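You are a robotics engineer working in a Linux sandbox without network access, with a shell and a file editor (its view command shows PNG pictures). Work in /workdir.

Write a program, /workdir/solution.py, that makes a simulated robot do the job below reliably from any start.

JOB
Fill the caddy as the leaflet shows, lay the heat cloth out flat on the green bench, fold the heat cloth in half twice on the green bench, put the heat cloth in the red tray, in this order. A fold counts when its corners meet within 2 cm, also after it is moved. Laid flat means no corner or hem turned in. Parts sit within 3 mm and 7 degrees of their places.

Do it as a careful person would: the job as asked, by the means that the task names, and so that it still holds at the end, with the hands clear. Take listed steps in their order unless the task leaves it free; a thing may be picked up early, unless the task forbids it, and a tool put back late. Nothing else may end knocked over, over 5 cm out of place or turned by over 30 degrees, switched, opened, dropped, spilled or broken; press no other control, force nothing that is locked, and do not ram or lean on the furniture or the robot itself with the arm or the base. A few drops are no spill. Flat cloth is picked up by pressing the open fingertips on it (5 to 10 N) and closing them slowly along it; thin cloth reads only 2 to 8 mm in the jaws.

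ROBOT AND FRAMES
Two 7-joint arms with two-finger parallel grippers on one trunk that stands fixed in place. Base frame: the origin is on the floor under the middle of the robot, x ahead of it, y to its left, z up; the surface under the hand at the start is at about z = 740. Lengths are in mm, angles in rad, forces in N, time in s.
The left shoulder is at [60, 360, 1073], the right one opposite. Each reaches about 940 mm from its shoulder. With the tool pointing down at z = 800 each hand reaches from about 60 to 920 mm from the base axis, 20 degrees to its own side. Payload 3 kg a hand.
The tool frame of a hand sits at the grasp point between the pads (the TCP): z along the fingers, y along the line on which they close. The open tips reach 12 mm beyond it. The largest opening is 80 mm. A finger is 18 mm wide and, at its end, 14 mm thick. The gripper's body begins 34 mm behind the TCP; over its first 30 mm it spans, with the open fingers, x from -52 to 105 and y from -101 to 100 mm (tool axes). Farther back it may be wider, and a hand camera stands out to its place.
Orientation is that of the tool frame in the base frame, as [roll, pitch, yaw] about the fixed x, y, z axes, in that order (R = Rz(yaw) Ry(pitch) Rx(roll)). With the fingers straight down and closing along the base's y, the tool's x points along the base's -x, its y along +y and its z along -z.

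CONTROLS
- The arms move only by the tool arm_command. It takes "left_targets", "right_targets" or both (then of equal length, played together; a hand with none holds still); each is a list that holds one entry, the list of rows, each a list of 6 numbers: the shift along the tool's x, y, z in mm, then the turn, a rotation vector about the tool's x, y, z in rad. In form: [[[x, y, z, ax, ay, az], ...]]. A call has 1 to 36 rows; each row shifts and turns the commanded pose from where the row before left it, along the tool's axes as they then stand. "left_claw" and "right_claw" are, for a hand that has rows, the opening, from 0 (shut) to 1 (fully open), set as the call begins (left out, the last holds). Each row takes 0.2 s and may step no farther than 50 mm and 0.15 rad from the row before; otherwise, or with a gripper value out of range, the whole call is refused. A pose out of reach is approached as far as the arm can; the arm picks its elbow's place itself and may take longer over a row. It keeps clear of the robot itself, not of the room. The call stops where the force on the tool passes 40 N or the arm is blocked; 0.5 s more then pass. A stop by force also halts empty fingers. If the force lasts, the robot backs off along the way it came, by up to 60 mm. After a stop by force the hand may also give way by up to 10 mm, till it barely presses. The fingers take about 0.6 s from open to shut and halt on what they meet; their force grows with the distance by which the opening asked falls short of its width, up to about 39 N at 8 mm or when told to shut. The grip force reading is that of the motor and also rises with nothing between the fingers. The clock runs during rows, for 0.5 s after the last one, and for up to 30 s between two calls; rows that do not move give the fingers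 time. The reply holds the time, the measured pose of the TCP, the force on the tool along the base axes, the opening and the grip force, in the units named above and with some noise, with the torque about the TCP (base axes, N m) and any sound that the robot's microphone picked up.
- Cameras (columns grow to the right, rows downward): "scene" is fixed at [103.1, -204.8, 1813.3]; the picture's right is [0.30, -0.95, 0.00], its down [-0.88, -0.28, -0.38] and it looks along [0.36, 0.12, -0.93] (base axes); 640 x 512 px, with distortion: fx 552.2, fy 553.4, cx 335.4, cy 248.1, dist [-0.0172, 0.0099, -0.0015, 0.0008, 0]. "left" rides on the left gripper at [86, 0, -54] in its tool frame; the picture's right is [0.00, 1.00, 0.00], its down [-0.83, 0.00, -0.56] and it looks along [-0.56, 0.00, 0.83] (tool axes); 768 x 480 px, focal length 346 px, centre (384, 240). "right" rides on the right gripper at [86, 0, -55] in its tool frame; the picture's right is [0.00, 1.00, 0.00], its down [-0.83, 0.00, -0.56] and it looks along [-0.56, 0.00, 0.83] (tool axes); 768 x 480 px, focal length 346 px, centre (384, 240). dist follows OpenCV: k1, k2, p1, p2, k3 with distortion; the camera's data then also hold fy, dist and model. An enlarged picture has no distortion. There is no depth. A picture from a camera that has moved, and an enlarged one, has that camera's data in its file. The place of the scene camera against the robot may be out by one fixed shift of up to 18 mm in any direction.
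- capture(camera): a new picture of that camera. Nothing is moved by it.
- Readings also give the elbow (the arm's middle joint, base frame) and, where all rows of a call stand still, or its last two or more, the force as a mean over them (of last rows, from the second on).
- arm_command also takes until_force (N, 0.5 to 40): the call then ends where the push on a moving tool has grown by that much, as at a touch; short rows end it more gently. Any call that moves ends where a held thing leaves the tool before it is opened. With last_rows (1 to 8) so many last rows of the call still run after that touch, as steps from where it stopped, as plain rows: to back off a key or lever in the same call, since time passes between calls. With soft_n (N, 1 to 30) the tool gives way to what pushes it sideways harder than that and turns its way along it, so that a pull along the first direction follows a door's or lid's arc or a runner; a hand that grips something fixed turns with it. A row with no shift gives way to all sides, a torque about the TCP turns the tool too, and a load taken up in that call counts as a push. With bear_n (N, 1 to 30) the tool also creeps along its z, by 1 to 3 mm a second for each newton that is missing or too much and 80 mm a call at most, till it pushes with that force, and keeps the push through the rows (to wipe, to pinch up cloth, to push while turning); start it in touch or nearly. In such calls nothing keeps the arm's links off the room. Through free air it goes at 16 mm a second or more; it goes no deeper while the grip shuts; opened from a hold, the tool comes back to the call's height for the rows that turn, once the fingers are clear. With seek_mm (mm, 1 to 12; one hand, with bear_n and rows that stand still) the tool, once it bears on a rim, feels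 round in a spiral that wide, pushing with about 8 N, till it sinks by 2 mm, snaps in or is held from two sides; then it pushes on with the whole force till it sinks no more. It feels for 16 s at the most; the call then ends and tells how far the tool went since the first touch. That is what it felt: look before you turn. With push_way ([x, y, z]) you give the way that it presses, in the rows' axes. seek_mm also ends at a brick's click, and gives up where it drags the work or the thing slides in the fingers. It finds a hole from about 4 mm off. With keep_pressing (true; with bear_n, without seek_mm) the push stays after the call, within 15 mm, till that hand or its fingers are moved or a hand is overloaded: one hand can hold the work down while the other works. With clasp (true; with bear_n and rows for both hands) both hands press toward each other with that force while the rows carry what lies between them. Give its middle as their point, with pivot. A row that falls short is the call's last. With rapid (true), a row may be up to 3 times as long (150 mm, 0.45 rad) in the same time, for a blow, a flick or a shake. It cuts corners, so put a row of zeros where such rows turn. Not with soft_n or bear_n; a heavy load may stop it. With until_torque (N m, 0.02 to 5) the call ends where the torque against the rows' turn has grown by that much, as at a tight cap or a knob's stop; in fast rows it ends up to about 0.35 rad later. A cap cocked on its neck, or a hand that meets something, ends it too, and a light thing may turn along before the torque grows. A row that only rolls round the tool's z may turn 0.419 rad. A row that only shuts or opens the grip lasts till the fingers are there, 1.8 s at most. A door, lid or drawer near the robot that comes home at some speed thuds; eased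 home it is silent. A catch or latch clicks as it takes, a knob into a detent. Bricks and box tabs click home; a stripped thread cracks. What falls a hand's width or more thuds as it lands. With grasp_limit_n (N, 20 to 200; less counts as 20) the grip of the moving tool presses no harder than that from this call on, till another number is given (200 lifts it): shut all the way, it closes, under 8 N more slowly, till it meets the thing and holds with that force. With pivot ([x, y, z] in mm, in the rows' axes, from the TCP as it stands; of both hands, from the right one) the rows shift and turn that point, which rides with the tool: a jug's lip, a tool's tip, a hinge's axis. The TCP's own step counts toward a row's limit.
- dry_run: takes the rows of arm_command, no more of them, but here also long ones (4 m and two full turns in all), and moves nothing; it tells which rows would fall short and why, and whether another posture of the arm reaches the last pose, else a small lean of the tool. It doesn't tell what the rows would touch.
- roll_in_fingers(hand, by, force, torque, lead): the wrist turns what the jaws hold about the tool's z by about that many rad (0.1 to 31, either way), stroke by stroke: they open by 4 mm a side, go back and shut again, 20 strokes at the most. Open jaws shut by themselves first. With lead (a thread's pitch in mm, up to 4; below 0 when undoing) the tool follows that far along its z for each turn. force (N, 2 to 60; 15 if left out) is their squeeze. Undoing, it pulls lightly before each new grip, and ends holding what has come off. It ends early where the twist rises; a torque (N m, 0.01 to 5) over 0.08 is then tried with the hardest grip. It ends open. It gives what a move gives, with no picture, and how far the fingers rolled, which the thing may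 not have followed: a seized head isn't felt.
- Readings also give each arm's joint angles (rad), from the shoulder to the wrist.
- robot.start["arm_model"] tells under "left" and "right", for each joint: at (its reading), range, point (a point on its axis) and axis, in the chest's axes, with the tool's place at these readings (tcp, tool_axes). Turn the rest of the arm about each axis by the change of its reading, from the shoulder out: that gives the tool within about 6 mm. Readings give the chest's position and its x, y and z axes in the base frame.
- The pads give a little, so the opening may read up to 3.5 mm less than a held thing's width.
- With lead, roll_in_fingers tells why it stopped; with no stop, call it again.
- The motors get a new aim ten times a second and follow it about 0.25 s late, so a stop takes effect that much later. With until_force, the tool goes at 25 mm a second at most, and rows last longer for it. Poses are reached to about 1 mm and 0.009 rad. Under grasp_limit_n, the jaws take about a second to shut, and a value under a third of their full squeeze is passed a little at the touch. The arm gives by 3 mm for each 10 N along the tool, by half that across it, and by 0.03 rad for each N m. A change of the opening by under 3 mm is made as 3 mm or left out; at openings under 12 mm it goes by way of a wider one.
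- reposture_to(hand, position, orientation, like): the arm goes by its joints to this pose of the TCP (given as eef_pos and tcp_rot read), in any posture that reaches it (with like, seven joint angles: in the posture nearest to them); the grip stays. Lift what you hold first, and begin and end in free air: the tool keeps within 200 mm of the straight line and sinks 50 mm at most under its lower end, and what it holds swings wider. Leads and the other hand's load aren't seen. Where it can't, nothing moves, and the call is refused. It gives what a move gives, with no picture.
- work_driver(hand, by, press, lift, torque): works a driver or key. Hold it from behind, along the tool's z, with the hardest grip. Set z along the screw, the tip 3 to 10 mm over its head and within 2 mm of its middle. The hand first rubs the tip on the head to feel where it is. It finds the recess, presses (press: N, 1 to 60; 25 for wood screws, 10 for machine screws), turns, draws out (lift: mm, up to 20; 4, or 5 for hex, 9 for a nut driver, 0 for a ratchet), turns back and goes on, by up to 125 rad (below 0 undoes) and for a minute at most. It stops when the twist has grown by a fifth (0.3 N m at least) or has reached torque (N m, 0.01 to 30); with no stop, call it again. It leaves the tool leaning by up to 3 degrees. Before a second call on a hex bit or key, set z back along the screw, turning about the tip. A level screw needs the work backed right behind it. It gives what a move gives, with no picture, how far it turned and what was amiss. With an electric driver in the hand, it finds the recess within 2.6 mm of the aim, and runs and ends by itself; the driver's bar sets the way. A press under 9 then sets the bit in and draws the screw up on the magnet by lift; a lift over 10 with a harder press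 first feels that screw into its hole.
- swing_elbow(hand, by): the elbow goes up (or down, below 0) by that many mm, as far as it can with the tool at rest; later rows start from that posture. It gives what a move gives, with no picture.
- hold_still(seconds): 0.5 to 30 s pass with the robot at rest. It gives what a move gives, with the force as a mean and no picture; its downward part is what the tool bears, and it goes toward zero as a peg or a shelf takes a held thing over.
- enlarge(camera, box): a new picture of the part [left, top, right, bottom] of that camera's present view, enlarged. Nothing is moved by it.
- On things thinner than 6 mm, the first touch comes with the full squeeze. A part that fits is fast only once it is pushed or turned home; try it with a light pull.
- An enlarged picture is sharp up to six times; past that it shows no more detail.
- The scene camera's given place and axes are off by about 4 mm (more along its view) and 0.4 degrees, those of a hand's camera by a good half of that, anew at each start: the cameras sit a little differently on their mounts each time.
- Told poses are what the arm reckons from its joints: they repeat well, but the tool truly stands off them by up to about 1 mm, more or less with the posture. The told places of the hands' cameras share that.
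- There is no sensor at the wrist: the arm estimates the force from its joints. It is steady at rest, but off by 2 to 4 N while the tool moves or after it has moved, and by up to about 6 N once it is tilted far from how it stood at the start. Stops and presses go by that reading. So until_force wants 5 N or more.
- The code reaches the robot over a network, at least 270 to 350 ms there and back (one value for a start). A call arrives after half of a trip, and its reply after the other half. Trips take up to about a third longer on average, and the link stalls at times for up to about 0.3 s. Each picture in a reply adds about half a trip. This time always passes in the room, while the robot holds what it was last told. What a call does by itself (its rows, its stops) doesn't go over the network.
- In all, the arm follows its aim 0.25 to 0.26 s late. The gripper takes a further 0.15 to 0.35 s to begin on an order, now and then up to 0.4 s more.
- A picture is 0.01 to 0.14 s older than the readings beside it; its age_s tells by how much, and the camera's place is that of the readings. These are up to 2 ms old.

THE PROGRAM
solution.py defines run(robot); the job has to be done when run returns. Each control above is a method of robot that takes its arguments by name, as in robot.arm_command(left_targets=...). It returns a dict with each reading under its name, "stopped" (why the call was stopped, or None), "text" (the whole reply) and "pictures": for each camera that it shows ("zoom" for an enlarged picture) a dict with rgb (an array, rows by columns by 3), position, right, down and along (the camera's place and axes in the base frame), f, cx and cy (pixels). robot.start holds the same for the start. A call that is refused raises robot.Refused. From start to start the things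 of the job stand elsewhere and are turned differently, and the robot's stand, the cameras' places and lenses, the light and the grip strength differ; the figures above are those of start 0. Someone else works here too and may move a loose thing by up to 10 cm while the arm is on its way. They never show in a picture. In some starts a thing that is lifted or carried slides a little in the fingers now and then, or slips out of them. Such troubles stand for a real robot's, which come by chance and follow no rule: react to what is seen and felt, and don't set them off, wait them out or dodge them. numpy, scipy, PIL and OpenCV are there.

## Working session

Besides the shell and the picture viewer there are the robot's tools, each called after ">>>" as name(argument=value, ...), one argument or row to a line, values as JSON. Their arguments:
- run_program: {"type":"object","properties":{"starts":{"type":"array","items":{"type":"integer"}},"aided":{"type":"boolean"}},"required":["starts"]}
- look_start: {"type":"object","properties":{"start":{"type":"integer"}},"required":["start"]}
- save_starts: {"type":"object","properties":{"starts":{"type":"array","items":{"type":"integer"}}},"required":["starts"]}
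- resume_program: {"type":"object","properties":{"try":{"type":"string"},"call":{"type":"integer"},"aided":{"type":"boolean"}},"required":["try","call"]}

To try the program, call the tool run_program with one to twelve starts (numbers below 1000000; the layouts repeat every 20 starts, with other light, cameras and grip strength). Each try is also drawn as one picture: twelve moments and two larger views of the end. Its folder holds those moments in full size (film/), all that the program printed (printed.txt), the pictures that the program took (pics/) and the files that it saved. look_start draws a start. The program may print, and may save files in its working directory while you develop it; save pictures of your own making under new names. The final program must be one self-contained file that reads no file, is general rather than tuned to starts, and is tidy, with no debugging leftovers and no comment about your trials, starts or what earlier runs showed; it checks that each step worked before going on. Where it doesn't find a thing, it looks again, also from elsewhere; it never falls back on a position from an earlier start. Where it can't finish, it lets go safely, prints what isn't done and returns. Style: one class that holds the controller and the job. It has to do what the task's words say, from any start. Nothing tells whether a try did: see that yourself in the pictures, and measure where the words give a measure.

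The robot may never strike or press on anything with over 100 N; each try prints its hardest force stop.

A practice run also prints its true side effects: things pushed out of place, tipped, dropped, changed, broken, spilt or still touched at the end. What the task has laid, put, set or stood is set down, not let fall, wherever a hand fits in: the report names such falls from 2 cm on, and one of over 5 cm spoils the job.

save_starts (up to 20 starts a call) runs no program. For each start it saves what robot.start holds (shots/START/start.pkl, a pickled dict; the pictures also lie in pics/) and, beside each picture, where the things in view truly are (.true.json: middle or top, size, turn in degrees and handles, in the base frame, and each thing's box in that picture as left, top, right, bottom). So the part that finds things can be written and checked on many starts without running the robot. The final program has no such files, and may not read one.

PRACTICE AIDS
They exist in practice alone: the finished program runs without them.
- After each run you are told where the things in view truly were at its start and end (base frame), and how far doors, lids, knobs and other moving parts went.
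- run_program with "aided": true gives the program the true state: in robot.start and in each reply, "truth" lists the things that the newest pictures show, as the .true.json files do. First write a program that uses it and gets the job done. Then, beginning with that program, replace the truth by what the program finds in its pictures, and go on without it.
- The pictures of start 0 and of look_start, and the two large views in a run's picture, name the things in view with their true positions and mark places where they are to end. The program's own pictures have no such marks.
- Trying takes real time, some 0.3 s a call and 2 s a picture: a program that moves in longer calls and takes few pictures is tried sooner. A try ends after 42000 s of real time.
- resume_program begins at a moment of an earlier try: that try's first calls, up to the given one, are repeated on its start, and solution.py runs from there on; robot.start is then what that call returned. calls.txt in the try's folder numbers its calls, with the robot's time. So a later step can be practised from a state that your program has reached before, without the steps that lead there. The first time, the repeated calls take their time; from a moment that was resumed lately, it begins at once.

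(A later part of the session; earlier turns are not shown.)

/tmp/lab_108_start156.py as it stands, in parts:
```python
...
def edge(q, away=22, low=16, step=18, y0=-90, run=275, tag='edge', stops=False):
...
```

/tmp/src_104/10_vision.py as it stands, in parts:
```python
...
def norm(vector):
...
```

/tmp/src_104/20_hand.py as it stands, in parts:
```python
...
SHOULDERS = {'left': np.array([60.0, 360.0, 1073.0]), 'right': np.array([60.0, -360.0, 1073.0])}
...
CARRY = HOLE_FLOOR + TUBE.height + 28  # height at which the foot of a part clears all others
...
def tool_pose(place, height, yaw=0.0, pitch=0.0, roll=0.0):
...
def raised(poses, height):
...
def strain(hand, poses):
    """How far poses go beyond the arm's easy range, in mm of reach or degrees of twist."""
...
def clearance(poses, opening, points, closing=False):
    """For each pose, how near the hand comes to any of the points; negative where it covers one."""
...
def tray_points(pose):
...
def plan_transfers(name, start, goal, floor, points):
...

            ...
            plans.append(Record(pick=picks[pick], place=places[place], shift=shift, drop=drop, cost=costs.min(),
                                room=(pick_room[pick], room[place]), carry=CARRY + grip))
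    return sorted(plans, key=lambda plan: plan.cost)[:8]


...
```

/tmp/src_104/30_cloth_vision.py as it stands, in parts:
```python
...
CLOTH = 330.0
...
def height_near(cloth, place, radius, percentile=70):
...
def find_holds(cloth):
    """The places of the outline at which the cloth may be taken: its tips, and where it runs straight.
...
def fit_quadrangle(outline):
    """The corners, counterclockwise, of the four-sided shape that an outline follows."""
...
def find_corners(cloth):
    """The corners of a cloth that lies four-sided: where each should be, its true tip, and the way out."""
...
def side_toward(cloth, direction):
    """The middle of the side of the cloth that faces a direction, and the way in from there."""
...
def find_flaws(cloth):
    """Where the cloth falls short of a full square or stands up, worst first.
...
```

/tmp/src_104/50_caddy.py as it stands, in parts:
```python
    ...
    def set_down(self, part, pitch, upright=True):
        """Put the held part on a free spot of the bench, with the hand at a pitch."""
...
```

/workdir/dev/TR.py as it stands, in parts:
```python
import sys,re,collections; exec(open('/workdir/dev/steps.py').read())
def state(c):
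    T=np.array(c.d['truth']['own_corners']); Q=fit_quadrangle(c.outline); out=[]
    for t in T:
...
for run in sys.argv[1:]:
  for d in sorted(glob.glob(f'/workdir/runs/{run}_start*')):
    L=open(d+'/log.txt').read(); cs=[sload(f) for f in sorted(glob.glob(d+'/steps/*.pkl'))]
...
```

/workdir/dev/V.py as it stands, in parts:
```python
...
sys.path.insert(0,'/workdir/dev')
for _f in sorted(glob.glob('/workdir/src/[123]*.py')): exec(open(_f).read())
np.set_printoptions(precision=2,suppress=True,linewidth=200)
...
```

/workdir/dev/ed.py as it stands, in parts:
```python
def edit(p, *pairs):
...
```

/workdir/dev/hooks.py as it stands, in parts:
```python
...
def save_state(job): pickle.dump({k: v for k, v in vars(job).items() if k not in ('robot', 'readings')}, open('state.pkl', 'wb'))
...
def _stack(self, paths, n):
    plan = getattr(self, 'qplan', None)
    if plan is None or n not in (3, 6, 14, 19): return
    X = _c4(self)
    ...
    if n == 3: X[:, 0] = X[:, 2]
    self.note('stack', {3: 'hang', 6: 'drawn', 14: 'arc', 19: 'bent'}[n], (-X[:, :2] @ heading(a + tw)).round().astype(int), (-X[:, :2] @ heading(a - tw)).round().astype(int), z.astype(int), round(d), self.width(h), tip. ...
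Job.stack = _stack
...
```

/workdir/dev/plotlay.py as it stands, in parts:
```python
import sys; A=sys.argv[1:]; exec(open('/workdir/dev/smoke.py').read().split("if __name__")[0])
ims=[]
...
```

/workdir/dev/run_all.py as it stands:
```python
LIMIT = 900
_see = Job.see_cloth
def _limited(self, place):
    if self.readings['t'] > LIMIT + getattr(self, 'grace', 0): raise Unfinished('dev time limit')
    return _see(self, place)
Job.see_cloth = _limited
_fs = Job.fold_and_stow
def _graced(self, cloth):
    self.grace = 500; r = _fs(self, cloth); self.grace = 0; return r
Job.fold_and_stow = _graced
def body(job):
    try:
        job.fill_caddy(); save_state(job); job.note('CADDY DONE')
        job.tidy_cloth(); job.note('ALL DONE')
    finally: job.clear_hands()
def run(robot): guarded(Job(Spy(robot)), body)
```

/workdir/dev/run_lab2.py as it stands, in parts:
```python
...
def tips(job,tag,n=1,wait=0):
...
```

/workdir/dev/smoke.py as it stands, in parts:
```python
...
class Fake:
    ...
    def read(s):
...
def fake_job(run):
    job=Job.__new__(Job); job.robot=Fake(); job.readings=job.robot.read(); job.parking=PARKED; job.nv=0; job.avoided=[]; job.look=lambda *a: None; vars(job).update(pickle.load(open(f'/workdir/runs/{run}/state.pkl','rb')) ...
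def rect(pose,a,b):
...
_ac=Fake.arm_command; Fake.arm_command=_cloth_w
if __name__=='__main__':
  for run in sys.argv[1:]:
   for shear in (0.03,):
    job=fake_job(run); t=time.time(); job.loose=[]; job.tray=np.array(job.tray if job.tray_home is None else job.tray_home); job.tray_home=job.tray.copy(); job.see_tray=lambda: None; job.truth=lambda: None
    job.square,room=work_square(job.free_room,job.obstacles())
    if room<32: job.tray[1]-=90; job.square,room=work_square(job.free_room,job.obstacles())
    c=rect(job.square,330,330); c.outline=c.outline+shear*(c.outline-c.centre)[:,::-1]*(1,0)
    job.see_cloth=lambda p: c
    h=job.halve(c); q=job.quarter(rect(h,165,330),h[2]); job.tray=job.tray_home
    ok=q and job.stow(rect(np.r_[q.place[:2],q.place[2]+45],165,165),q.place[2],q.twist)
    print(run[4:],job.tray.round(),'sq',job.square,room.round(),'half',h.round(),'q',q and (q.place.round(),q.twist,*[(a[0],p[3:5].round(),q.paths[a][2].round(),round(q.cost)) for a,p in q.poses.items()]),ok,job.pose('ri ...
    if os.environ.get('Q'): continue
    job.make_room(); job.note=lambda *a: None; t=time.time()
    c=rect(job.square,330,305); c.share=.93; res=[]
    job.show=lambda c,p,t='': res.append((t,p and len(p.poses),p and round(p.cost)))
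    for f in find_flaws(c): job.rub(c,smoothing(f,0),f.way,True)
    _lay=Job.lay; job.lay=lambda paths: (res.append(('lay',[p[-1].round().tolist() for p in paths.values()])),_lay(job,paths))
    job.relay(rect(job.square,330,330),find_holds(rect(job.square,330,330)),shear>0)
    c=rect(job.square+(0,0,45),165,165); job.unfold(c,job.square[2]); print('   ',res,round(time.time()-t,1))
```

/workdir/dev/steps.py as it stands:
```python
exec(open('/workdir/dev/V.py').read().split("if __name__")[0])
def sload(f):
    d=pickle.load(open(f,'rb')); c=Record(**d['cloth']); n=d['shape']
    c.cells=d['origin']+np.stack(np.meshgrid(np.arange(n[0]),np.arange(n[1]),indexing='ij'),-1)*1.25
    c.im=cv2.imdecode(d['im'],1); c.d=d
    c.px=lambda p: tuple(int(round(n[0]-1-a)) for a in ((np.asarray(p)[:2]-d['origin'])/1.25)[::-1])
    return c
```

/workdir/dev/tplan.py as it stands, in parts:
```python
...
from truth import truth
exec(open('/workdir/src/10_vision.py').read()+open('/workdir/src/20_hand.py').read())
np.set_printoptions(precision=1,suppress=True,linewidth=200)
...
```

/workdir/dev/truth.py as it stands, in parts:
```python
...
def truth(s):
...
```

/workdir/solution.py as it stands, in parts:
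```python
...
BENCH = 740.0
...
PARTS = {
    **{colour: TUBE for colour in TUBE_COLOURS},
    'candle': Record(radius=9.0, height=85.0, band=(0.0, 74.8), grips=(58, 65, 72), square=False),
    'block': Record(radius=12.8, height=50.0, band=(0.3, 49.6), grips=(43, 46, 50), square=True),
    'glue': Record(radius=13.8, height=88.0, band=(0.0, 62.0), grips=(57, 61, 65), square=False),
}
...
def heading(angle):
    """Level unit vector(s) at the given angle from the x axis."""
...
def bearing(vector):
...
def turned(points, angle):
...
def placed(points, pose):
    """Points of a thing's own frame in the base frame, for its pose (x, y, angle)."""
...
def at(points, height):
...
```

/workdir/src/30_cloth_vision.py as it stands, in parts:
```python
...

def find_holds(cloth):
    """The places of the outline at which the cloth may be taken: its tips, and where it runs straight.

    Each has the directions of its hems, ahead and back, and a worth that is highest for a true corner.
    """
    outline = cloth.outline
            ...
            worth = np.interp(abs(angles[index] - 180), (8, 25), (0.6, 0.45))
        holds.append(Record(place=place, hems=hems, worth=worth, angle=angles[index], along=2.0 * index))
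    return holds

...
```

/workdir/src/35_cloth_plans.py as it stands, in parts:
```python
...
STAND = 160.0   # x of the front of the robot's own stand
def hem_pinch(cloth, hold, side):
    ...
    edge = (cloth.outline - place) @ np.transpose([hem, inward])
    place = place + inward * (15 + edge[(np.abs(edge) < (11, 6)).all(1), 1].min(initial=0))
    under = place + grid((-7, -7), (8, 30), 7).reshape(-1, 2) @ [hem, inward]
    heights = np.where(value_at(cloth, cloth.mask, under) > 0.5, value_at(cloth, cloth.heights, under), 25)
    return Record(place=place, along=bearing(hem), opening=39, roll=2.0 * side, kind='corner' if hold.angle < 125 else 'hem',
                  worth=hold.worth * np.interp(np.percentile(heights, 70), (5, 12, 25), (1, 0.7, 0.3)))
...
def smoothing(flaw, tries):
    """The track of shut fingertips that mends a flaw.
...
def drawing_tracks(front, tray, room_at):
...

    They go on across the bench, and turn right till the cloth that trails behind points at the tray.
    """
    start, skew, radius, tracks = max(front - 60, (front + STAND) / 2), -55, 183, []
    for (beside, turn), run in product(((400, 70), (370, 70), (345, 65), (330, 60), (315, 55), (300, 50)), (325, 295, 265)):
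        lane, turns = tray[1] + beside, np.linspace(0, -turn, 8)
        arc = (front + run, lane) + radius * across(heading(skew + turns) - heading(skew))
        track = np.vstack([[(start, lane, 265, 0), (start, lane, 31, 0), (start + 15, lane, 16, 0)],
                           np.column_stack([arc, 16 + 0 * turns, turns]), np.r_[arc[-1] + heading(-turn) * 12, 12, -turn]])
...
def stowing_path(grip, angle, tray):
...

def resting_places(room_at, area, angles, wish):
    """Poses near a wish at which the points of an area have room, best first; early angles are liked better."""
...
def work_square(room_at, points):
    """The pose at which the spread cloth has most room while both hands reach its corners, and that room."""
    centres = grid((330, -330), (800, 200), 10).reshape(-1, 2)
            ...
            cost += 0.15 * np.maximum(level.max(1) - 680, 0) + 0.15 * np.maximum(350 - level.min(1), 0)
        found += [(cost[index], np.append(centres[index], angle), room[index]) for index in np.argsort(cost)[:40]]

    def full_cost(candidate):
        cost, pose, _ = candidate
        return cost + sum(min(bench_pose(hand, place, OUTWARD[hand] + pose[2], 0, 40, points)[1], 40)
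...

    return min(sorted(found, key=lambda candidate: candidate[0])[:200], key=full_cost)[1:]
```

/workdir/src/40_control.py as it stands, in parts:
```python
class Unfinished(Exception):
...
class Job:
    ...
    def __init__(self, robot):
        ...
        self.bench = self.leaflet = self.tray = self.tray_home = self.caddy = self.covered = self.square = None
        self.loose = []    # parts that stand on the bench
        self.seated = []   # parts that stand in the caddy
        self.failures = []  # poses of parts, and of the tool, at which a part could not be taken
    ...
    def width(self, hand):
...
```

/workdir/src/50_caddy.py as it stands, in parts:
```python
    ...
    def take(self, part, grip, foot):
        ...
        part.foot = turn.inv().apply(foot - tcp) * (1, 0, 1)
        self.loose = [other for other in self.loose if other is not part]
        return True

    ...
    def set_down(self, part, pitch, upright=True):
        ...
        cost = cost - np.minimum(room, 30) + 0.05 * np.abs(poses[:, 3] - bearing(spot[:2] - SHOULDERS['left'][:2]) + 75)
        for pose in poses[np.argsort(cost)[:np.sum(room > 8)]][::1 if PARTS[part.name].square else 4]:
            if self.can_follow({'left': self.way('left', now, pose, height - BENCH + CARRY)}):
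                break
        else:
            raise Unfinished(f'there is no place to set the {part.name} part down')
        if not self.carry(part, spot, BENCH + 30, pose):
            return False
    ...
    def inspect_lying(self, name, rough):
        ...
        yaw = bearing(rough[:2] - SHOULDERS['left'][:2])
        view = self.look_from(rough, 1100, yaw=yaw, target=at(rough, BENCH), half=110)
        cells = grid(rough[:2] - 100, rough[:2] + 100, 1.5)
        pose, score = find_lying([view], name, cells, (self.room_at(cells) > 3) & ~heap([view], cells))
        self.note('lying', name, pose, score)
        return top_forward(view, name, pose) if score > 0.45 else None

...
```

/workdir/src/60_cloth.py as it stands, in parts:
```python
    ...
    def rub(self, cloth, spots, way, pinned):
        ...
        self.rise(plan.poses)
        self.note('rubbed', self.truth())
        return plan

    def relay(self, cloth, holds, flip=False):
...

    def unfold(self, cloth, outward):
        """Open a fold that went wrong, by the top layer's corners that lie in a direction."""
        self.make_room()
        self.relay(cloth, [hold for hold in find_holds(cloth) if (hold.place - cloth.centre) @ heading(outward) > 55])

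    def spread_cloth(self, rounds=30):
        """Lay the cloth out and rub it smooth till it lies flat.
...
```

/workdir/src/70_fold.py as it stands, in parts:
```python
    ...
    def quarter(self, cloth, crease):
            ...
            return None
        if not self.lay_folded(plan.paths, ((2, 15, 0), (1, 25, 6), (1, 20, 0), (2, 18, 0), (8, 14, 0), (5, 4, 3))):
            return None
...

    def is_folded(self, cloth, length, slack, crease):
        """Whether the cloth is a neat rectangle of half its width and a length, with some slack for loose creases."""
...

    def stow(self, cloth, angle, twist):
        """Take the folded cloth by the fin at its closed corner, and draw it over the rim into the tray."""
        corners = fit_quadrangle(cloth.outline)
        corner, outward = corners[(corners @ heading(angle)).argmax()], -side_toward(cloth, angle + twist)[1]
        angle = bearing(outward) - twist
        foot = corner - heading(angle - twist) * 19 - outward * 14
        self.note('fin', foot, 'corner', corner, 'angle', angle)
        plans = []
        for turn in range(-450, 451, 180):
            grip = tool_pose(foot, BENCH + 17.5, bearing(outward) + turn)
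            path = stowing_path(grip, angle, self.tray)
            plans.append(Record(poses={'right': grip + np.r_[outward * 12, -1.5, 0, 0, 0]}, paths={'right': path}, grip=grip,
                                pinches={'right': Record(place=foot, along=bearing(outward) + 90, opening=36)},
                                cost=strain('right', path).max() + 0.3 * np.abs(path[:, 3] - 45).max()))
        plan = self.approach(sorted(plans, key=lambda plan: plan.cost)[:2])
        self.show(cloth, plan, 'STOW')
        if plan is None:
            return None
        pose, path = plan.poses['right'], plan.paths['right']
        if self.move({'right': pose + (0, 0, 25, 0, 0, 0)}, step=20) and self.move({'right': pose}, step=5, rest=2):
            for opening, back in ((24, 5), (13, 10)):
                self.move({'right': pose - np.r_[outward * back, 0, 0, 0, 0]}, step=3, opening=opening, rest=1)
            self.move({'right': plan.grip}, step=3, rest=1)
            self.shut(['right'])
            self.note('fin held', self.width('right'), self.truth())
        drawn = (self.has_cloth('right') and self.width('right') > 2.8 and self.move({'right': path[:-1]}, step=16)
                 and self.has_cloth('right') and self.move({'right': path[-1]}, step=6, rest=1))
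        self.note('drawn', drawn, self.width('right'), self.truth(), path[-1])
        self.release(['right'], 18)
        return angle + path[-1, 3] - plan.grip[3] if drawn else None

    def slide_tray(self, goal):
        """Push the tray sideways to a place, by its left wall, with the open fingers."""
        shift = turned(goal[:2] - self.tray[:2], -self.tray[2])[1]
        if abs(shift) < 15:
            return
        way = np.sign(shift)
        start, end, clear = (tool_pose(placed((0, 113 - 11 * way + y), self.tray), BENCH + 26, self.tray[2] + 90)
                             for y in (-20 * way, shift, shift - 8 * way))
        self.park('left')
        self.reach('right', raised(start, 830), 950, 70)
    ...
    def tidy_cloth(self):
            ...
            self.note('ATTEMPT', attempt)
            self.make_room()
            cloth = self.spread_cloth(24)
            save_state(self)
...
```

```bash
cd /workdir && for r in 107 108 109 110 111 112 113; do for d in runs/${r}_start*; do grep -A12 "drawn True" $d/log.txt 2>/dev/null | grep "FOLDED 165" | sed "s|^|${d:5} |" | cut -c1-230; done; done; cat dev/SC.py | head -20
```

```text
107_start174 [691] FOLDED 165.0 [164.98 169.73 170.55 174.05] [4.6  1.37 5.34 7.1 ] [21.0, 17.0, 15.0, 13.0] ([[0, 0, 4], [-2, -2, 9], [-6, 1, 10], [-18, 7, 4]], [19])
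107_start175 [762] FOLDED 165.0 [166.03 168.   169.02 174.26] [ 2.72 10.4   5.78  1.14] [15.0, 31.0, 13.0, 11.0] ([[0, 0, 4], [-3, -3, 12], [-3, 6, 13], [-4, 10, 4]], [15])
107_start176 [1002] FOLDED 165.0 [164.98 165.55 173.68 175.12] [4.22 7.17 6.62 2.09] [15.0, 19.0, 15.0, 12.0] ([[0, 0, 12], [1, -4, 5], [4, -15, 4], [-1, -6, 16]], [17])
107_start179 [854] FOLDED 165.0 [163.12 165.35 176.71 177.16] [ 5.2   9.8  10.    3.24] [14.0, 21.0, 9.0, 19.0] ([[0, 0, 7], [-2, 0, 5], [6, -19, 7], [-2, -11, 10]], [21])
107_start181 [1006] FOLDED 165.0 [156.79 168.08 177.08 184.13] [ 6.95 14.96 10.49  1.89] [21.0, 27.0, 14.0, 21.0] ([[0, 0, 8], [-1, 0, 5], [9, -17, 4], [-1, -26, 10]], [26])
107_start184 [914] FOLDED 165.0 [163.58 165.89 168.66 170.18] [3.84 7.61 3.89 1.61] [17.0, 25.0, 12.0, 13.0] ([[0, 0, 6], [-3, -4, 18], [-3, 10, 12], [-4, 6, 11]], [15])
113_start187 [888] FOLDED 165.0 [165.   166.05 171.12 172.48] [0.97 5.19 5.6  2.02] [15.0, 19.0, 10.0, 10.0] ([[0, 0, 6], [2, -7, 6], [-5, -7, 4], [-8, -15, 22]], [23])
113_start189 [680] FOLDED 165.0 [168.51 169.17 169.24 171.95] [3.76 2.81 1.56 4.35] [21.0, 19.0, 10.0, 12.0] ([[0, 0, 6], [4, -5, 6], [3, -4, 8], [-1, 0, 4]], [7])
113_start191 [797] FOLDED 165.0 [165.09 168.04 171.03 171.74] [1.55 4.72 5.55 0.18] [19.0, 19.0, 13.0, 14.0] ([[0, 0, 11], [0, 5, 8], [-2, 5, 6], [2, 1, 4]], [7])
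113_start194 [797] FOLDED 165.0 [166.59 167.54 170.51 172.37] [3.77 2.66 0.74 4.  ] [23.0, 21.0, 10.5, 17.0] ([[0, 0, 6], [8, -5, 13], [6, -3, 14], [3, 1, 4]], [12])
# SC.py RUN x y z first count cols : crops of scene pictures around a point
import sys,glob,cv2,json,numpy as np
run=sys.argv[1]; P=np.array(list(map(float,sys.argv[2:5]))); a,n,C=map(int,sys.argv[5:8]); h=int(sys.argv[8]) if len(sys.argv)>8 else 90
fs=sorted(glob.glob(f'/workdir/runs/{run}/pics/*scene.png'))[a:][:n]; ims=[]
for f in fs:
    j=json.load(open(f[:-3]+'json')); p=P-j['position']; u=int(j['cx']+j['f']*p@j['right']/(p@j['along'])); v=int(j['cy']+j['f']*p@j['down']/(p@j['along']))
    ims.append(cv2.resize(np.pad(cv2.imread(f),((h,h),(h,h),(0,0)))[v:v+2*h,u:u+2*h],(260,260),interpolation=cv2.INTER_CUBIC))
while len(ims)%C: ims.append(ims[0]*0)
cv2.imwrite('/workdir/v/m.png',np.vstack([np.hstack(ims[i:i+C]) for i in range(0,len(ims),C)]))
```

```bash
cd /workdir && cat > dev/QC.py <<'E'
# QC.py RUN... : measures of seen quarters against the truth
import sys,re; exec(open('/workdir/dev/steps.py').read())
rows=[]
for run in sys.argv[1:]:
  for d in sorted(glob.glob(f'/workdir/runs/{run}_start*')):
    L=open(d+'/log.txt').read()
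    for m in re.finditer(r'FOLDED 165.*\n\[\d+\] STEP (\d+)',L):
        c=sload(f'{d}/steps/{int(m[1]):02d}.pkl')
        if not c.d['truth']: continue
        T=np.array(c.d['truth']['own_corners']); Q,tips,ways=find_corners(c); i=norm(Q-T[:,:2].mean(0)).argmin(); S=np.sort(norm(np.roll(Q,-1,0)-Q))
        D=max(norm(a-b) for a,b in combinations(T,2)); D2=max(norm((a-b)[:2]) for a,b in combinations(T,2)); tray=norm(c.centre-c.d['known']['tray'][:2])<60
        rows.append((D,f"{d[14:].replace('_start',':')}:{m[1]} {'T' if tray else 'b'} D{D:.0f} xy{D2:.0f} z{T[:,2].max()-741:.0f} | {S[0]:.0f} {S[-1]:.0f} tip{norm(tips-Q)[i]:.0f} h"+' '.join(f'{height_near(c,tips[i]-ways[i]*a,r,p):.0f}' for a,r,p in((8,8,50),(14,14,85),(20,20,90)))))
for _,r in sorted(rows): print(r)
E
python dev/QC.py 107 108 109 110 111 112 113 2>&1 | head -50
```

```text
113:189:7 b D5 xy4 z4 | 163 170 tip6 h8 9 10
113:189:9 T D7 xy7 z8 | 169 172 tip4 h12 14 15
113:191:10 T D7 xy6 z11 | 165 172 tip6 h13 17 17
113:192:10 b D10 xy10 z6 | 164 173 tip8 h10 12 12
113:191:8 b D11 xy10 z7 | 165 175 tip7 h8 11 11
113:194:8 b D11 xy8 z11 | 166 173 tip6 h14 17 17
113:194:10 T D12 xy9 z14 | 167 172 tip4 h17 17 17
107:184:12 T D15 xy14 z18 | 164 170 tip4 h12 14 17
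107:175:10 T D15 xy13 z13 | 166 174 tip6 h13 15 15
107:176:13 T D17 xy16 z16 | 165 175 tip7 h15 17 17
107:174:9 T D19 xy19 z10 | 165 174 tip7 h13 14 14
107:176:11 b D20 xy17 z12 | 158 179 tip4 h13 13 13
107:175:8 b D20 xy18 z10 | 164 181 tip12 h11 11 11
107:179:12 T D21 xy21 z10 | 163 177 tip10 h9 10 10
107:184:10 b D21 xy20 z11 | 164 185 tip15 h9 10 10
107:179:10 b D22 xy22 z4 | 163 181 tip7 h5 8 8
113:187:10 b D23 xy18 z18 | 163 170 tip6 h5 14 14
113:187:12 T D23 xy17 z22 | 165 172 tip6 h10 15 15
107:174:7 b D24 xy24 z6 | 157 182 tip9 h9 11 11
107:180:10 b D25 xy25 z1 | 166 182 tip18 h5 8 8
107:181:11 b D25 xy24 z9 | 155 188 tip15 h6 15 15
107:181:13 T D26 xy26 z10 | 157 184 tip10 h14 17 19
113:195:12 b D27 xy26 z14 | 167 184 tip21 h8 9 10
113:200:9 b D35 xy35 z4 | 156 175 tip16 h5 7 8
113:190:8 b D36 xy36 z5 | 144 184 tip19 h7 11 11
```

```bash
cd /workdir && cat dev/ed.py && cp -r src /tmp/src_122 && python - <<'E'
import re
def sub(f,a,b):
    p='/workdir/src/'+f; s=open(p).read(); assert s.count(a)==1,(f,a,s.count(a)); open(p,'w').write(s.replace(a,b))
# --- vision
sub('30_cloth_vision.py','''def find_holds(cloth):
    """The places of the outline at which the cloth may be taken: its tips, and where it runs straight.

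    Each has the directions of its hems, ahead and back, and a worth that is highest for a true corner.
    """''','''def find_holds(cloth, deep=False):
    """The places of the outline at which the cloth may be taken: its tips, and where it runs straight.

    Each has the directions of its hems, ahead and back, and a worth that is highest for a true corner.
    A deep hold has both fingers on the cloth, and so takes only the top layer.
    """''')
sub('30_cloth_vision.py','angle=angles[index], along=2.0 * index))','angle=angles[index], along=2.0 * index, deep=deep))')
open('/workdir/src/30_cloth_vision.py','a').write('''

def side_lengths(corners):
    return norm(np.roll(corners, -1, 0) - corners)


def is_flat(cloth):
    """Whether the cloth is a full square, with straight hems and sharp corners that lie low."""
    corners, tips, ways = find_corners(cloth)
    hems = np.linspace(corners, np.roll(corners, -1, 0), 40)
    return (side_lengths(corners).min() > CLOTH - 9 and side_lengths(tips).min() > CLOTH - 13
            and KDTree(cloth.outline).query(hems)[0].max() < 8
            and all(height_near(cloth, tip - way * 6, 6, 50) < 11 for tip, way in zip(tips, ways)))


def is_folded(cloth, length, crease):
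    """Whether the cloth is a neat rectangle of half its width and a length, with its loose corners together.

    These lie opposite the direction of the crease. A layer that is shifted widens the outline or blunts them.
    """
    corners, tips, _ = find_corners(cloth)
    excess = np.sort(side_lengths(corners)) - np.repeat((CLOTH / 2, length), 2)
    loose = (corners - cloth.centre) @ heading(crease) < -55
    return excess.min() > -5 and excess.max() < 11.5 and (norm(tips - corners) < np.where(loose, 10, 40)).all()
''')
# --- plans
sub('35_cloth_plans.py','''    place = place + inward * (15 + edge''','''    place = place + inward * (15 + 22 * hold.deep + edge''')
sub('35_cloth_plans.py','roll=2.0 * side, kind','roll=0.0 if hold.deep else 2.0 * side, kind')
sub('35_cloth_plans.py','''    They go on across the bench, and turn right till the cloth that trails behind points at the tray.
    """
    start, skew, radius, tracks = max(front - 60, (front + STAND) / 2), -55, 183, []
''','''    Where the gap between bench and stand is narrow, they sway on the way down, so that no layer stays on an edge.
    They go on across the bench, and turn right till the cloth that trails behind points at the tray.
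    """
    start, skew, radius, tracks = max(front - 60, (front + STAND) / 2), -55, 183, []
    sways = np.resize([30, -30], 12) * (front - STAND < 100)
    descent = [(0, 265), *zip(sways, range(225, 60, -14)), (0, 31), (15, 16)]
''')
sub('35_cloth_plans.py','''[[(start, lane, 265, 0), (start, lane, 31, 0), (start + 15, lane, 16, 0)],''','''[[(start + ahead, lane, rise, 0) for ahead, rise in descent],''')
# --- control
sub('40_control.py','''        self.loose = []    # parts that stand on the bench
''','''        self.held = None   # the part that was last taken
        self.loose = []    # parts that stand on the bench
''')
# --- caddy
sub('50_caddy.py','''        self.loose = [other for other in self.loose if other is not part]
''','''        self.held, self.loose = part, [other for other in self.loose if other is not part]
''')
sub('50_caddy.py','''        for pose in poses[np.argsort(cost)[:np.sum(room > 8)]][::1 if PARTS[part.name].square else 4]:
            if self.can_follow({'left': self.way('left', now, pose, height - BENCH + CARRY)}):
                break
        else:
            raise Unfinished(f'there is no place to set the {part.name} part down')
''','''        poses = poses[np.argsort(cost)[:np.sum(room > 8)]][::1 if PARTS[part.name].square else 4]
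        pose = next((pose for pose in poses if self.can_follow({'left': self.way('left', now, pose, height - BENCH + CARRY)})), now)
        upright = upright and abs(pose[4] - pitch) < 5
''')
sub('50_caddy.py','''        view = self.look_from(rough, 1100, yaw=yaw, target=at(rough, BENCH), half=110)
''','''        try:
            view = self.look_from(rough, 1100, yaw=yaw, target=at(rough, BENCH), half=110)
        except Unfinished:
            return None
''')
# --- cloth
sub('60_cloth.py','''        self.make_room()
        self.relay(cloth, [hold for hold in find_holds(cloth) if''','''        self.make_room()
        self.relay(cloth, [hold for hold in find_holds(cloth, deep=True) if''')
s=open('/workdir/src/60_cloth.py').read(); i=s.index('    def spread_cloth')
s=s[:i]+'''    def spread_cloth(self):
        """Lay the cloth out and rub it smooth till it lies flat.

        It is held by ever better holds, and at last by two corners. Where that opens nothing, two layers may
        have been held, and the next holds are deep. What rubbing does not open is turned in underneath;
        for that the cloth is laid the other side up.
        """
        def tries(flaw):
            return sum(norm(flaw.place - old.place) < 30 and flaw.way @ old.way > 0.5
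                       and max(flaw.lack, flaw.height) > 0.7 * max(old.lack, old.height) for old in rubbed)

        place, rubbed, hung, share = self.spot_cloth(), [], 0, 0
        for _ in range(60):
            cloth = self.see_cloth(place)
            place, flaws = cloth.centre, find_flaws(cloth)
            self.note('flaws', is_flat(cloth), [(f.place.round(), round(f.lack), round(f.height), round(f.thickness), 'T' * bool(f.tent), tries(f)) for f in flaws])
            nearly = cloth.share > 0.8 and all(flaw.lack < 75 for flaw in flaws)
            flaw = min(flaws, key=tries, default=None)
            if nearly and flaw and tries(flaw) < 2 and len(rubbed) < 6 and (hung or all(each.lack < 20 for each in flaws)):
                self.rub(cloth, smoothing(flaw, tries(flaw)), flaw.way, pinned=True)
                rubbed.append(flaw)
            elif is_flat(cloth) and all(flaw.lack < 13 and flaw.height < 20 for flaw in flaws):
                self.show(cloth, None, 'FLAT')
                return cloth
            else:
                flip = nearly and hung > 0 and (hung > 1 or not flaws or max(flaws, key=lambda flaw: flaw.lack).height < 12)
                deep = abs(cloth.share - share) < 0.04 and share < 0.7
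                pinches = self.relay(cloth, find_holds(cloth, deep), flip)
                if pinches:
                    wide = len(pinches) == 2 and norm(pinches['left'].place - pinches['right'].place) > 265
                    place, rubbed, hung = self.square[:2], [], 1 if flip else hung + (wide and not deep or nearly)
                    share = 0 if deep else cloth.share
        raise Unfinished('the cloth could not be laid flat')
'''
open('/workdir/src/60_cloth.py','w').write(s)
# --- fold
sub('70_fold.py','(1, 25, 6), (1, 20, 0), (2, 18, 0)','(1, 25, 6), (13, 12, 0), (2, 18, 0)')
s=open('/workdir/src/70_fold.py').read(); i=s.index('    def is_folded')
s=s[:i]+'''    def stow(self, cloth, angle, twist):
        """Take the folded cloth by the fin at its closed corner, and draw it over the rim into the tray.

        First the tray is brought back, as far as it leaves room for the fingers.
        Gives the pose at which the cloth should then lie, which points at the closed corner.
        """
        corners = fit_quadrangle(cloth.outline)
        corner, outward = corners[(corners @ heading(angle)).argmax()], -side_toward(cloth, angle + twist)[1]
        angle = bearing(outward) - twist
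        foot = corner - heading(angle - twist) * 19 - outward * 14
        self.note('fin', foot, 'corner', corner, 'angle', angle)
        self.slide_tray(np.clip(self.tray_home[1] + 128 - min(corner[1], foot[1] + 46 * outward[1]), 0, 70))
        plan = self.approach(stowing_plans(foot, outward, angle, self.tray))
        self.show(cloth, plan, 'STOW')
        if plan is None:
            return np.append(cloth.centre, angle)
        pose, path = plan.poses['right'], plan.paths['right']
        if self.move({'right': pose + (0, 0, 25, 0, 0, 0)}, step=20) and self.move({'right': pose}, step=5, rest=2):
            for opening, back in ((24, 5), (13, 10)):
                self.move({'right': pose - np.r_[outward * back, 0, 0, 0, 0]}, step=3, opening=opening, rest=1)
            self.move({'right': plan.grip}, step=3, rest=1)
            self.shut(['right'])
            self.note('fin held', self.width('right'), self.truth())
        if self.has_cloth('right') and self.width('right') > 2.8:
            if self.move({'right': path[:-1]}, step=16) and self.has_cloth('right'):
                self.move({'right': path[-1]}, step=6, rest=1)
        self.note('drawn', self.width('right'), self.truth(), path[-1])
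        end = self.pose('right')
        angle += end[3] - plan.grip[3]
        self.release(['right'], 18)
        return np.append(end[:2] - heading(angle) * 95, angle)

    def slide_tray(self, aside):
        """Push the tray with the open fingers, till it stands so far to the right of its own place.

        They push its left wall, or, for a short way back, its right one from outside.
        """
        for _ in range(3):
            shift = turned(self.tray_home[:2] - (0, aside) - self.tray[:2], -self.tray[2])[1]
            if abs(shift) < 9:
                return
            way, wall = np.sign(shift), -113 if shift > 0 and self.tray[1] > self.tray_home[1] - 55 else 113
            start, end, clear = (tool_pose(placed((0, wall - 11 * way + y), self.tray), BENCH + 26, self.tray[2] + 90)
                                 for y in (-14 * way, shift, shift - 8 * way))
            self.park('left')
            self.reach('right', raised(start, 830), 950, 70)
            if self.move({'right': start}, step=5, until_force=10):
                self.move({'right': [end, clear]}, step=8)
            self.rise(['right'])
            self.see_tray()
            self.note('tray', self.tray, self.tray_home, aside)

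    def make_room(self):
        """Slide the tray aside for a while, and choose where to spread the cloth."""
        self.slide_tray(90)
        self.square = work_square(self.free_room, self.obstacles())
        self.note('square', self.square, self.tray)

    def fold_and_stow(self, cloth):
        """Fold the flat cloth twice and put it in the tray. False as soon as a step has gone wrong."""
        place = self.halve(cloth)
        if place is None:
            return False
        cloth = self.see_cloth(place[:2])
        self.report(cloth, CLOTH, place[2])
        plan = is_folded(cloth, CLOTH, place[2]) and self.quarter(cloth, place[2])
        if plan:
            place = plan.place
            for last in (False, False, True):
                cloth = self.see_cloth(place[:2])
                self.report(cloth, CLOTH / 2, place[2])
                if not is_folded(cloth, CLOTH / 2, place[2]):
                    break
                if np.abs(turned(cloth.outline - self.tray[:2], -self.tray[2])).max() < 118:
                    return True
                if not last:
                    place = self.stow(cloth, place[2], plan.twist)
        self.unfold(place)
        return False

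    def tidy_cloth(self):
        """Spread the cloth, fold it twice and put it in the tray. After a mishap, spread it anew."""
        self.see_tray()
        for hand in SHOULDERS:
            self.align_camera(hand)
        self.see_tray()
        self.tray_home = self.tray
        self.make_room()
        for attempt in range(8):
            self.note('ATTEMPT', attempt)
            cloth = self.spread_cloth()
            save_state(self)
            if self.fold_and_stow(cloth):
                return
        raise Unfinished('the cloth is not folded and in the tray')

    def clear_hands(self):
        """Set down whatever is still held, bring the tray back to its place, and take the hands away."""
        if self.square is not None:
            self.put_cloth_down()
            self.slide_tray(0)
        elif self.held and self.holds(self.held):
            self.set_down(self.held, self.pose('left')[4])
        for hand in SHOULDERS:
            self.park(hand)
'''
open('/workdir/src/70_fold.py','w').write(s)
sub('60_cloth.py','''    def unfold(self, cloth, outward):
        """Open a fold that went wrong, by the top layer's corners that lie in a direction."""
        self.make_room()
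        self.relay(cloth, [hold for hold in find_holds(cloth, deep=True) if (hold.place - cloth.centre) @ heading(outward) > 55])
''','''    def unfold(self, place):
        """Open a fold that went wrong and lies at a pose, by the top layer's corners opposite its crease."""
        self.make_room()
        cloth = self.see_cloth(place[:2])
        holds = find_holds(cloth, deep=True)
        self.relay(cloth, [hold for hold in holds if (hold.place - cloth.centre) @ heading(place[2]) < -55] or holds)
''')
sub('35_cloth_plans.py','''def resting_places''','''def stowing_plans(foot, outward, angle, tray):
    """Ways for the right hand to take the folded cloth by a fin, and to draw it into the tray, best first."""
    plans = []
    for turn in range(-450, 451, 180):
        grip = tool_pose(foot, BENCH + 17.5, bearing(outward) + turn)
        start, path = grip + np.r_[outward * 12, -1.5, 0, 0, 0], stowing_path(grip, angle, tray)
        if clearance(start, 36, tray_points(tray))[0] > 2:
            plans.append(Record(poses={'right': start}, paths={'right': path}, grip=grip,
                                pinches={'right': Record(place=foot, along=bearing(outward) + 90, opening=36)},
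                                cost=strain('right', path).max() + 0.3 * np.abs(path[:, 3] - 45).max()))
    return sorted(plans, key=lambda plan: plan.cost)[:2]


def resting_places''')
sub('35_cloth_plans.py','reach its corners, and that room."""','reach its corners."""')
sub('35_cloth_plans.py','''np.append(centres[index], angle), room[index]) for''','''np.append(centres[index], angle)) for''')
sub('35_cloth_plans.py','cost, pose, _ = candidate','cost, pose = candidate')
sub('35_cloth_plans.py','key=full_cost)[1:]','key=full_cost)[1]')
sub('20_hand.py',"room=(pick_room[pick], room[place]), carry","carry")
sub('60_cloth.py',"""        self.note('rubbed', self.truth())
        return plan
""","""        self.note('rubbed', self.truth())
""")
s=open('/workdir/dev/hooks.py').read()
s=s.replace("n not in (3, 6, 14, 19)","n not in (3, 18, 26, 31)").replace("{3: 'hang', 6: 'drawn', 14: 'arc', 19: 'bent'}","{3: 'hang', 18: 'drawn', 26: 'arc', 31: 'bent'}").replace("(n > 6)","(n > 18)")
s+='''def _report(self, cloth, length, crease):
    corners, tips, _ = find_corners(cloth); sides = np.sort(side_lengths(corners)); loose = (corners - cloth.centre) @ heading(crease) < -55
    self.note('FOLDED', length, is_folded(cloth, length, crease), sides.round(), norm(tips - corners)[loose].round(), self.truth()); self.show(cloth, None, f'{sides.round()}')
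Job.report = _report
'''
open('/workdir/dev/hooks.py','w').write(s)
E
mkdir -p src/final; cat > src/final/run.py <<'E'

    def work(self):
        """Do the steps of the job in their order. If one fails, say what is left undone."""
        steps = {'fill the caddy': self.fill_caddy, 'lay out, fold and put away the cloth': self.tidy_cloth}
        try:
            for name, step in list(steps.items()):
                step()
                del steps[name]
        except (Unfinished, self.robot.Refused) as trouble:
            print(f'Not done: {"; ".join(steps)} ({trouble}).')
        finally:
            try:
                self.clear_hands()
            except (Unfinished, self.robot.Refused) as trouble:
                print(f'Not done: clear the hands ({trouble}).')


def run(robot):
    Job(robot).work()
E
cat > build.sh <<'E'
#!/bin/bash
# build.sh [dev-run-file]
cd /workdir
if [ -n "$1" ]; then cat src/*.py dev/hooks.py dev/$1.py > solution.py
else cat src/*.py src/final/run.py | grep -vE '^\s*(self\.(note|show|stack|report)\(|save_state\(|cloth\.views = )' | sed 's/for attempt in range/for _ in range/' > solution.py; fi
python -m py_compile solution.py && wc -l solution.py
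E
./build.sh; grep -nE "self\.(note|show|stack|mark|truth|report)|save_state" solution.py; python -m pyflakes solution.py 2>&1 | head
```

```text
def edit(p, *pairs):
    p='/workdir/'+(p if '/' in p else 'src/'+p); s=open(p).read()
    for a,b in pairs:
        assert s.count(a)==1,(p,a,s.count(a)); s=s.replace(a,b)
    open(p,'w').write(s)
def between(p, a, b, new):
    p='/workdir/'+(p if '/' in p else 'src/'+p); s=open(p).read(); i=s.index(a); j=s.index(b,i+1) if b else len(s)
    open(p,'w').write(s[:i]+new+s[j:])
2124 solution.py
python3.13: No module named pyflakes
```

```bash
cd /workdir && python - <<'E'
exec(open('dev/ed.py').read())
edit('70_fold.py',('46 * outward[1]), 0, 70)','46 * outward[1]), 0, 52)'),('self.tray_home[1] - 55','self.tray_home[1] - 65'))
s=open('dev/smoke.py').read(); i=s.index("if __name__=='__main__':")
s=s[:i]+'''if __name__=='__main__':
  for run in sys.argv[1:]:
    job=fake_job(run); t=time.time(); job.loose=[]; job.tray=np.array(job.tray if job.tray_home is None else job.tray_home); job.tray_home=job.tray.copy(); job.truth=lambda: None
    _st=Job.slide_tray; asides=[]
    def slide(a):
        asides.append(round(a)); job.see_tray=lambda: setattr(job,'tray',job.tray_home-(0,a,0)); _st(job,a)
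    job.slide_tray=slide; job.make_room()
    c=rect(job.square,330,330); c.outline=c.outline+0.03*(c.outline-c.centre)[:,::-1]*(1,0)
    job.see_cloth=lambda p: c
    h=job.halve(c); q=job.quarter(rect(h,165,330),h[2])
    ok=q and job.stow(rect(np.r_[q.place[:2],q.place[2]+45],165,165),q.place[2],q.twist); job.slide_tray(0)
    print(run[4:],job.tray.round(),'sq',job.square,'half',h.round(),'q',q and (q.place.round(),int(q.twist),*[(a[0],int(p[4]),q.paths[a][2][:2].round(),round(q.cost)) for a,p in q.poses.items()]),q and (ok-job.tray).round(),asides,round(time.time()-t,1))
    if os.environ.get('Q'): continue
    job.make_room(); job.note=lambda *a: None; t=time.time()
    c=rect(job.square,330,305); c.share=.93; res=[]
    job.show=lambda c,p,t='': res.append((t,p and len(p.poses),p and round(p.cost)))
    for f in find_flaws(c): job.rub(c,smoothing(f,0),f.way,True)
    job.relay(rect(job.square,330,330),find_holds(rect(job.square,330,330)),True)
    c=rect(job.square+(0,0,45),165,165); job.unfold(job.square); print('   ',res,round(time.time()-t,1))
'''
open('dev/smoke.py','w').write(s)
E
ls runs/1{07,13}_start*/state.pkl | sed 's|runs/||;s|/state.pkl||' | tr '\n' ' '; nproc
```

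```text
107_start173 107_start174 107_start175 107_start176 107_start177 107_start178 107_start179 107_start180 107_start181 107_start183 107_start184 113_start185 113_start187 113_start188 113_start189 113_start190 113_start191 113_start192 113_start193 113_start194 113_start195 113_start200 2
```

```bash
cd /workdir && ls -d runs/*_start*/state.pkl | awk -F'[_/]' '{n=substr($3,6); if (n%20==2||n%20==6) print $2"_"$3}' | tr '\n' ' '; echo; Q=1 timeout 560 python dev/smoke.py 107_start176 107_start177 107_start178 107_start179 107_start181 107_start183 107_start184 113_start185 113_start187 113_start188 113_start189 113_start190 113_start191 113_start192 113_start193 113_start194 113_start195 113_start200 2>&1 | sed 's/array//g; s/  */ /g'
```

```text
033_start6 036_start106 043_start122 088_start126 089_start142 097_start142 097_start146 104_start166 
2275 solution.py
start176 [ 542. -384. 0.] sq [ 540. -110. 5.] half [490. -90. 183.] q (([ 619., -123., -70.]), -45, ('r', 22, ([260., 11.]), -169)) [ -5. -5. -135.] [90, 0, 0] 3.6
start177 [ 542. -387. 0.] sq [ 540. -150. 5.] half [ 510. -150. 183.] q (([ 623., -173., -60.]), -45, ('r', 22, ([260., -62.]), -132)) [ -6. -45. -134.] [90, 41, 0] 5.1
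start178 [ 488. -333. 0.] sq [510. -70. 15.] half [510. -70. 193.] q (([ 571., -116., -65.]), -45, ('r', 22, ([215., 7.]), -158)) [ -6. -43. -134.] [90, 39, 0] 4.4
start179 [ 587. -384. 0.] sq [570. -10. 0.] half [530. -70. 178.] q (([ 668., -153., -70.]), -45, ('r', 22, ([309., -19.]), -165)) [ -5. -31. -135.] [90, 26, 0] 3.4
start181 [ 539. -435. 0.] sq [530. -60. 0.] half [490. -70. 178.] q (([ 587., -174., -70.]), 45, ('r', -22, ([258., -30.]), -167)) [ -5. -5. -135.] [90, 0, 0] 3.3
start183 [ 440. -336. 0.] sq [530. -60. 0.] half [490. -70. -2.] q (([519., -75., -70.]), -45, ('r', 22, ([190., 59.]), -178)) [ -6. -4. -134.] [90, 0, 0] 3.9
start184 [ 539. -435. 0.] sq [ 550. -190. 0.] half [ 570. -150. -2.] q (([ 619., -174., -70.]), 45, ('r', -22, ([260., -30.]), -160)) [ -4. -5. -135.] [90, 0, 0] 3.8
start185 [ 539. -384. 0.] sq [ 530. -140. 10.] half [ 550. -150. -10.] q (([ 623., -170., -60.]), -45, ('r', 22, ([260., -59.]), -136)) [ -5. -46. -135.] [90, 41, 0] 5.2
start187 [ 440. -435. 0.] sq [ 500. -140. 20.] half [ 550. -130. 18.] q (([ 519., -174., -70.]), 45, ('r', -22, ([190., -30.]), -134)) [ -5. -5. -135.] [90, 0, 0] 5.2
start188 [ 542. -285. 0.] sq [550. -10. 0.] half [490. -10. 178.] q (([624., -54., -70.]), -45, ('r', 22, ([265., 80.]), -173)) [ -5. -31. -135.] [90, 26, 0] 4.0
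start189 [ 590. -333. 0.] sq [580. -30. 0.] half [530. -70. 178.] q (([644., -72., -70.]), -45, ('r', 22, ([315., 62.]), -162)) [ -5. -5. -135.] [90, 0, 0] 3.1
start190 [ 443. -387. 0.] sq [550. -80. 0.] half [510. -90. -2.] q (([ 519., -126., -70.]), 45, ('r', -22, ([190., 18.]), -171)) [ -5. -5. -135.] [90, 0, 0] 3.2
start191 [ 491. -336. 0.] sq [530. -70. 0.] half [510. -70. -2.] q (([569., -75., -70.]), -45, ('r', 22, ([215., 59.]), -178)) [ -4. -6. -135.] [90, 0, 0] 4.0
start192 [ 488. -336. 0.] sq [ 500. -130. 0.] half [490. -70. -2.] q (([ 569., -105., -70.]), -45, ('r', 22, ([215., 29.]), -172)) [ -5. -31. -135.] [90, 26, 0] 4.2
start193 [ 437. -443. 0.] sq [ 480. -140. 25.] half [ 450. -170. 204.] q (([ 519., -207., -70.]), 45, ('r', -11, ([190., -61.]), -174)) [ -5. -4. -135.] [90, 5, 0] 4.2
start194 [ 542. -384. 0.] sq [ 550. -120. 0.] half [490. -70. 178.] q (([ 614., -123., -70.]), -45, ('r', 22, ([255., 11.]), -172)) [ -6. -4. -134.] [90, 0, 0] 3.4
start195 [ 443. -333. 0.] sq [520. -90. 5.] half [490. -70. 3.] q (([ 524., -102., -70.]), -45, ('r', 22, ([193., 32.]), -156)) [ -5. -31. -135.] [90, 26, 0] 4.6
start200 [ 440. -483. 0.] sq [ 500. -200. 20.] half [510. -70. 18.] q (([ 524., -222., -70.]), 45, ('r', -22, ([192., -78.]), -163)) [ -5. -5. -135.] [90, 0, 0] 3.5
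```

```bash
cd /workdir && sed -i 's/^LIMIT = .*/LIMIT = 2000/' dev/run_all.py && ./build.sh run_all && cat > dev/S2.sh <<'E'
#!/bin/bash
# S2.sh RUN : one compact line per start
for d in /workdir/runs/$1_start*; do python - $d <<'P'
import sys,re
L=open(sys.argv[1]+'/log.txt').read().split('\n'); o=[]
for l in L:
    m=re.match(r'\[(\d+)\] (\S+) ?(.*)',l)
    if not m: continue
    t,k,r=m.groups()
    if k=='CADDY': o.append(f'C{t}')
    elif k=='ATTEMPT': o.append(f'|{t}:')
    elif k=='kinds': o.append('h'+''.join(x[0] for x in re.findall(r"'(corner|hem)'",r)))
    elif k=='rubbed': o.append('r')
    elif k=='cloth' and ')' in r:
        s=float(re.findall(r'([\d.]+)\)\)$',r)[0]) if re.findall(r'([\d.]+)\)\)$',r) else 0
        if 0.6<s<0.9 or (s<=0.6 and not(0.49<s<0.56 or 0.24<s<0.29)): o.append(f'{s:.1f}'[1:])
    elif k=='FOLDED': o.append(('H' if r.startswith('330') else 'Q')+('+' if 'True' in r else '-')+(re.findall(r'(\d+)\]\)$',r) or ['?'])[0])
    elif k=='move' and 'passed its limit' in r: o.append('!'+re.search(r'at (\d+) N',r)[1]+'N')
    elif k=='move' and 'ELBOW' not in r: o.append('!slip' if 'left the tool' in r else '!stop')
    elif k=='ALL': o.append(f'DONE{t}')
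    elif k=='UNFINISHED': o.append('UNF '+r)
    elif k=='Traceback': o.append('CRASH')
print(sys.argv[1].split('start')[-1],' '.join(o))
P
done
E
chmod +x dev/S2.sh
```

```text
2275 solution.py
```

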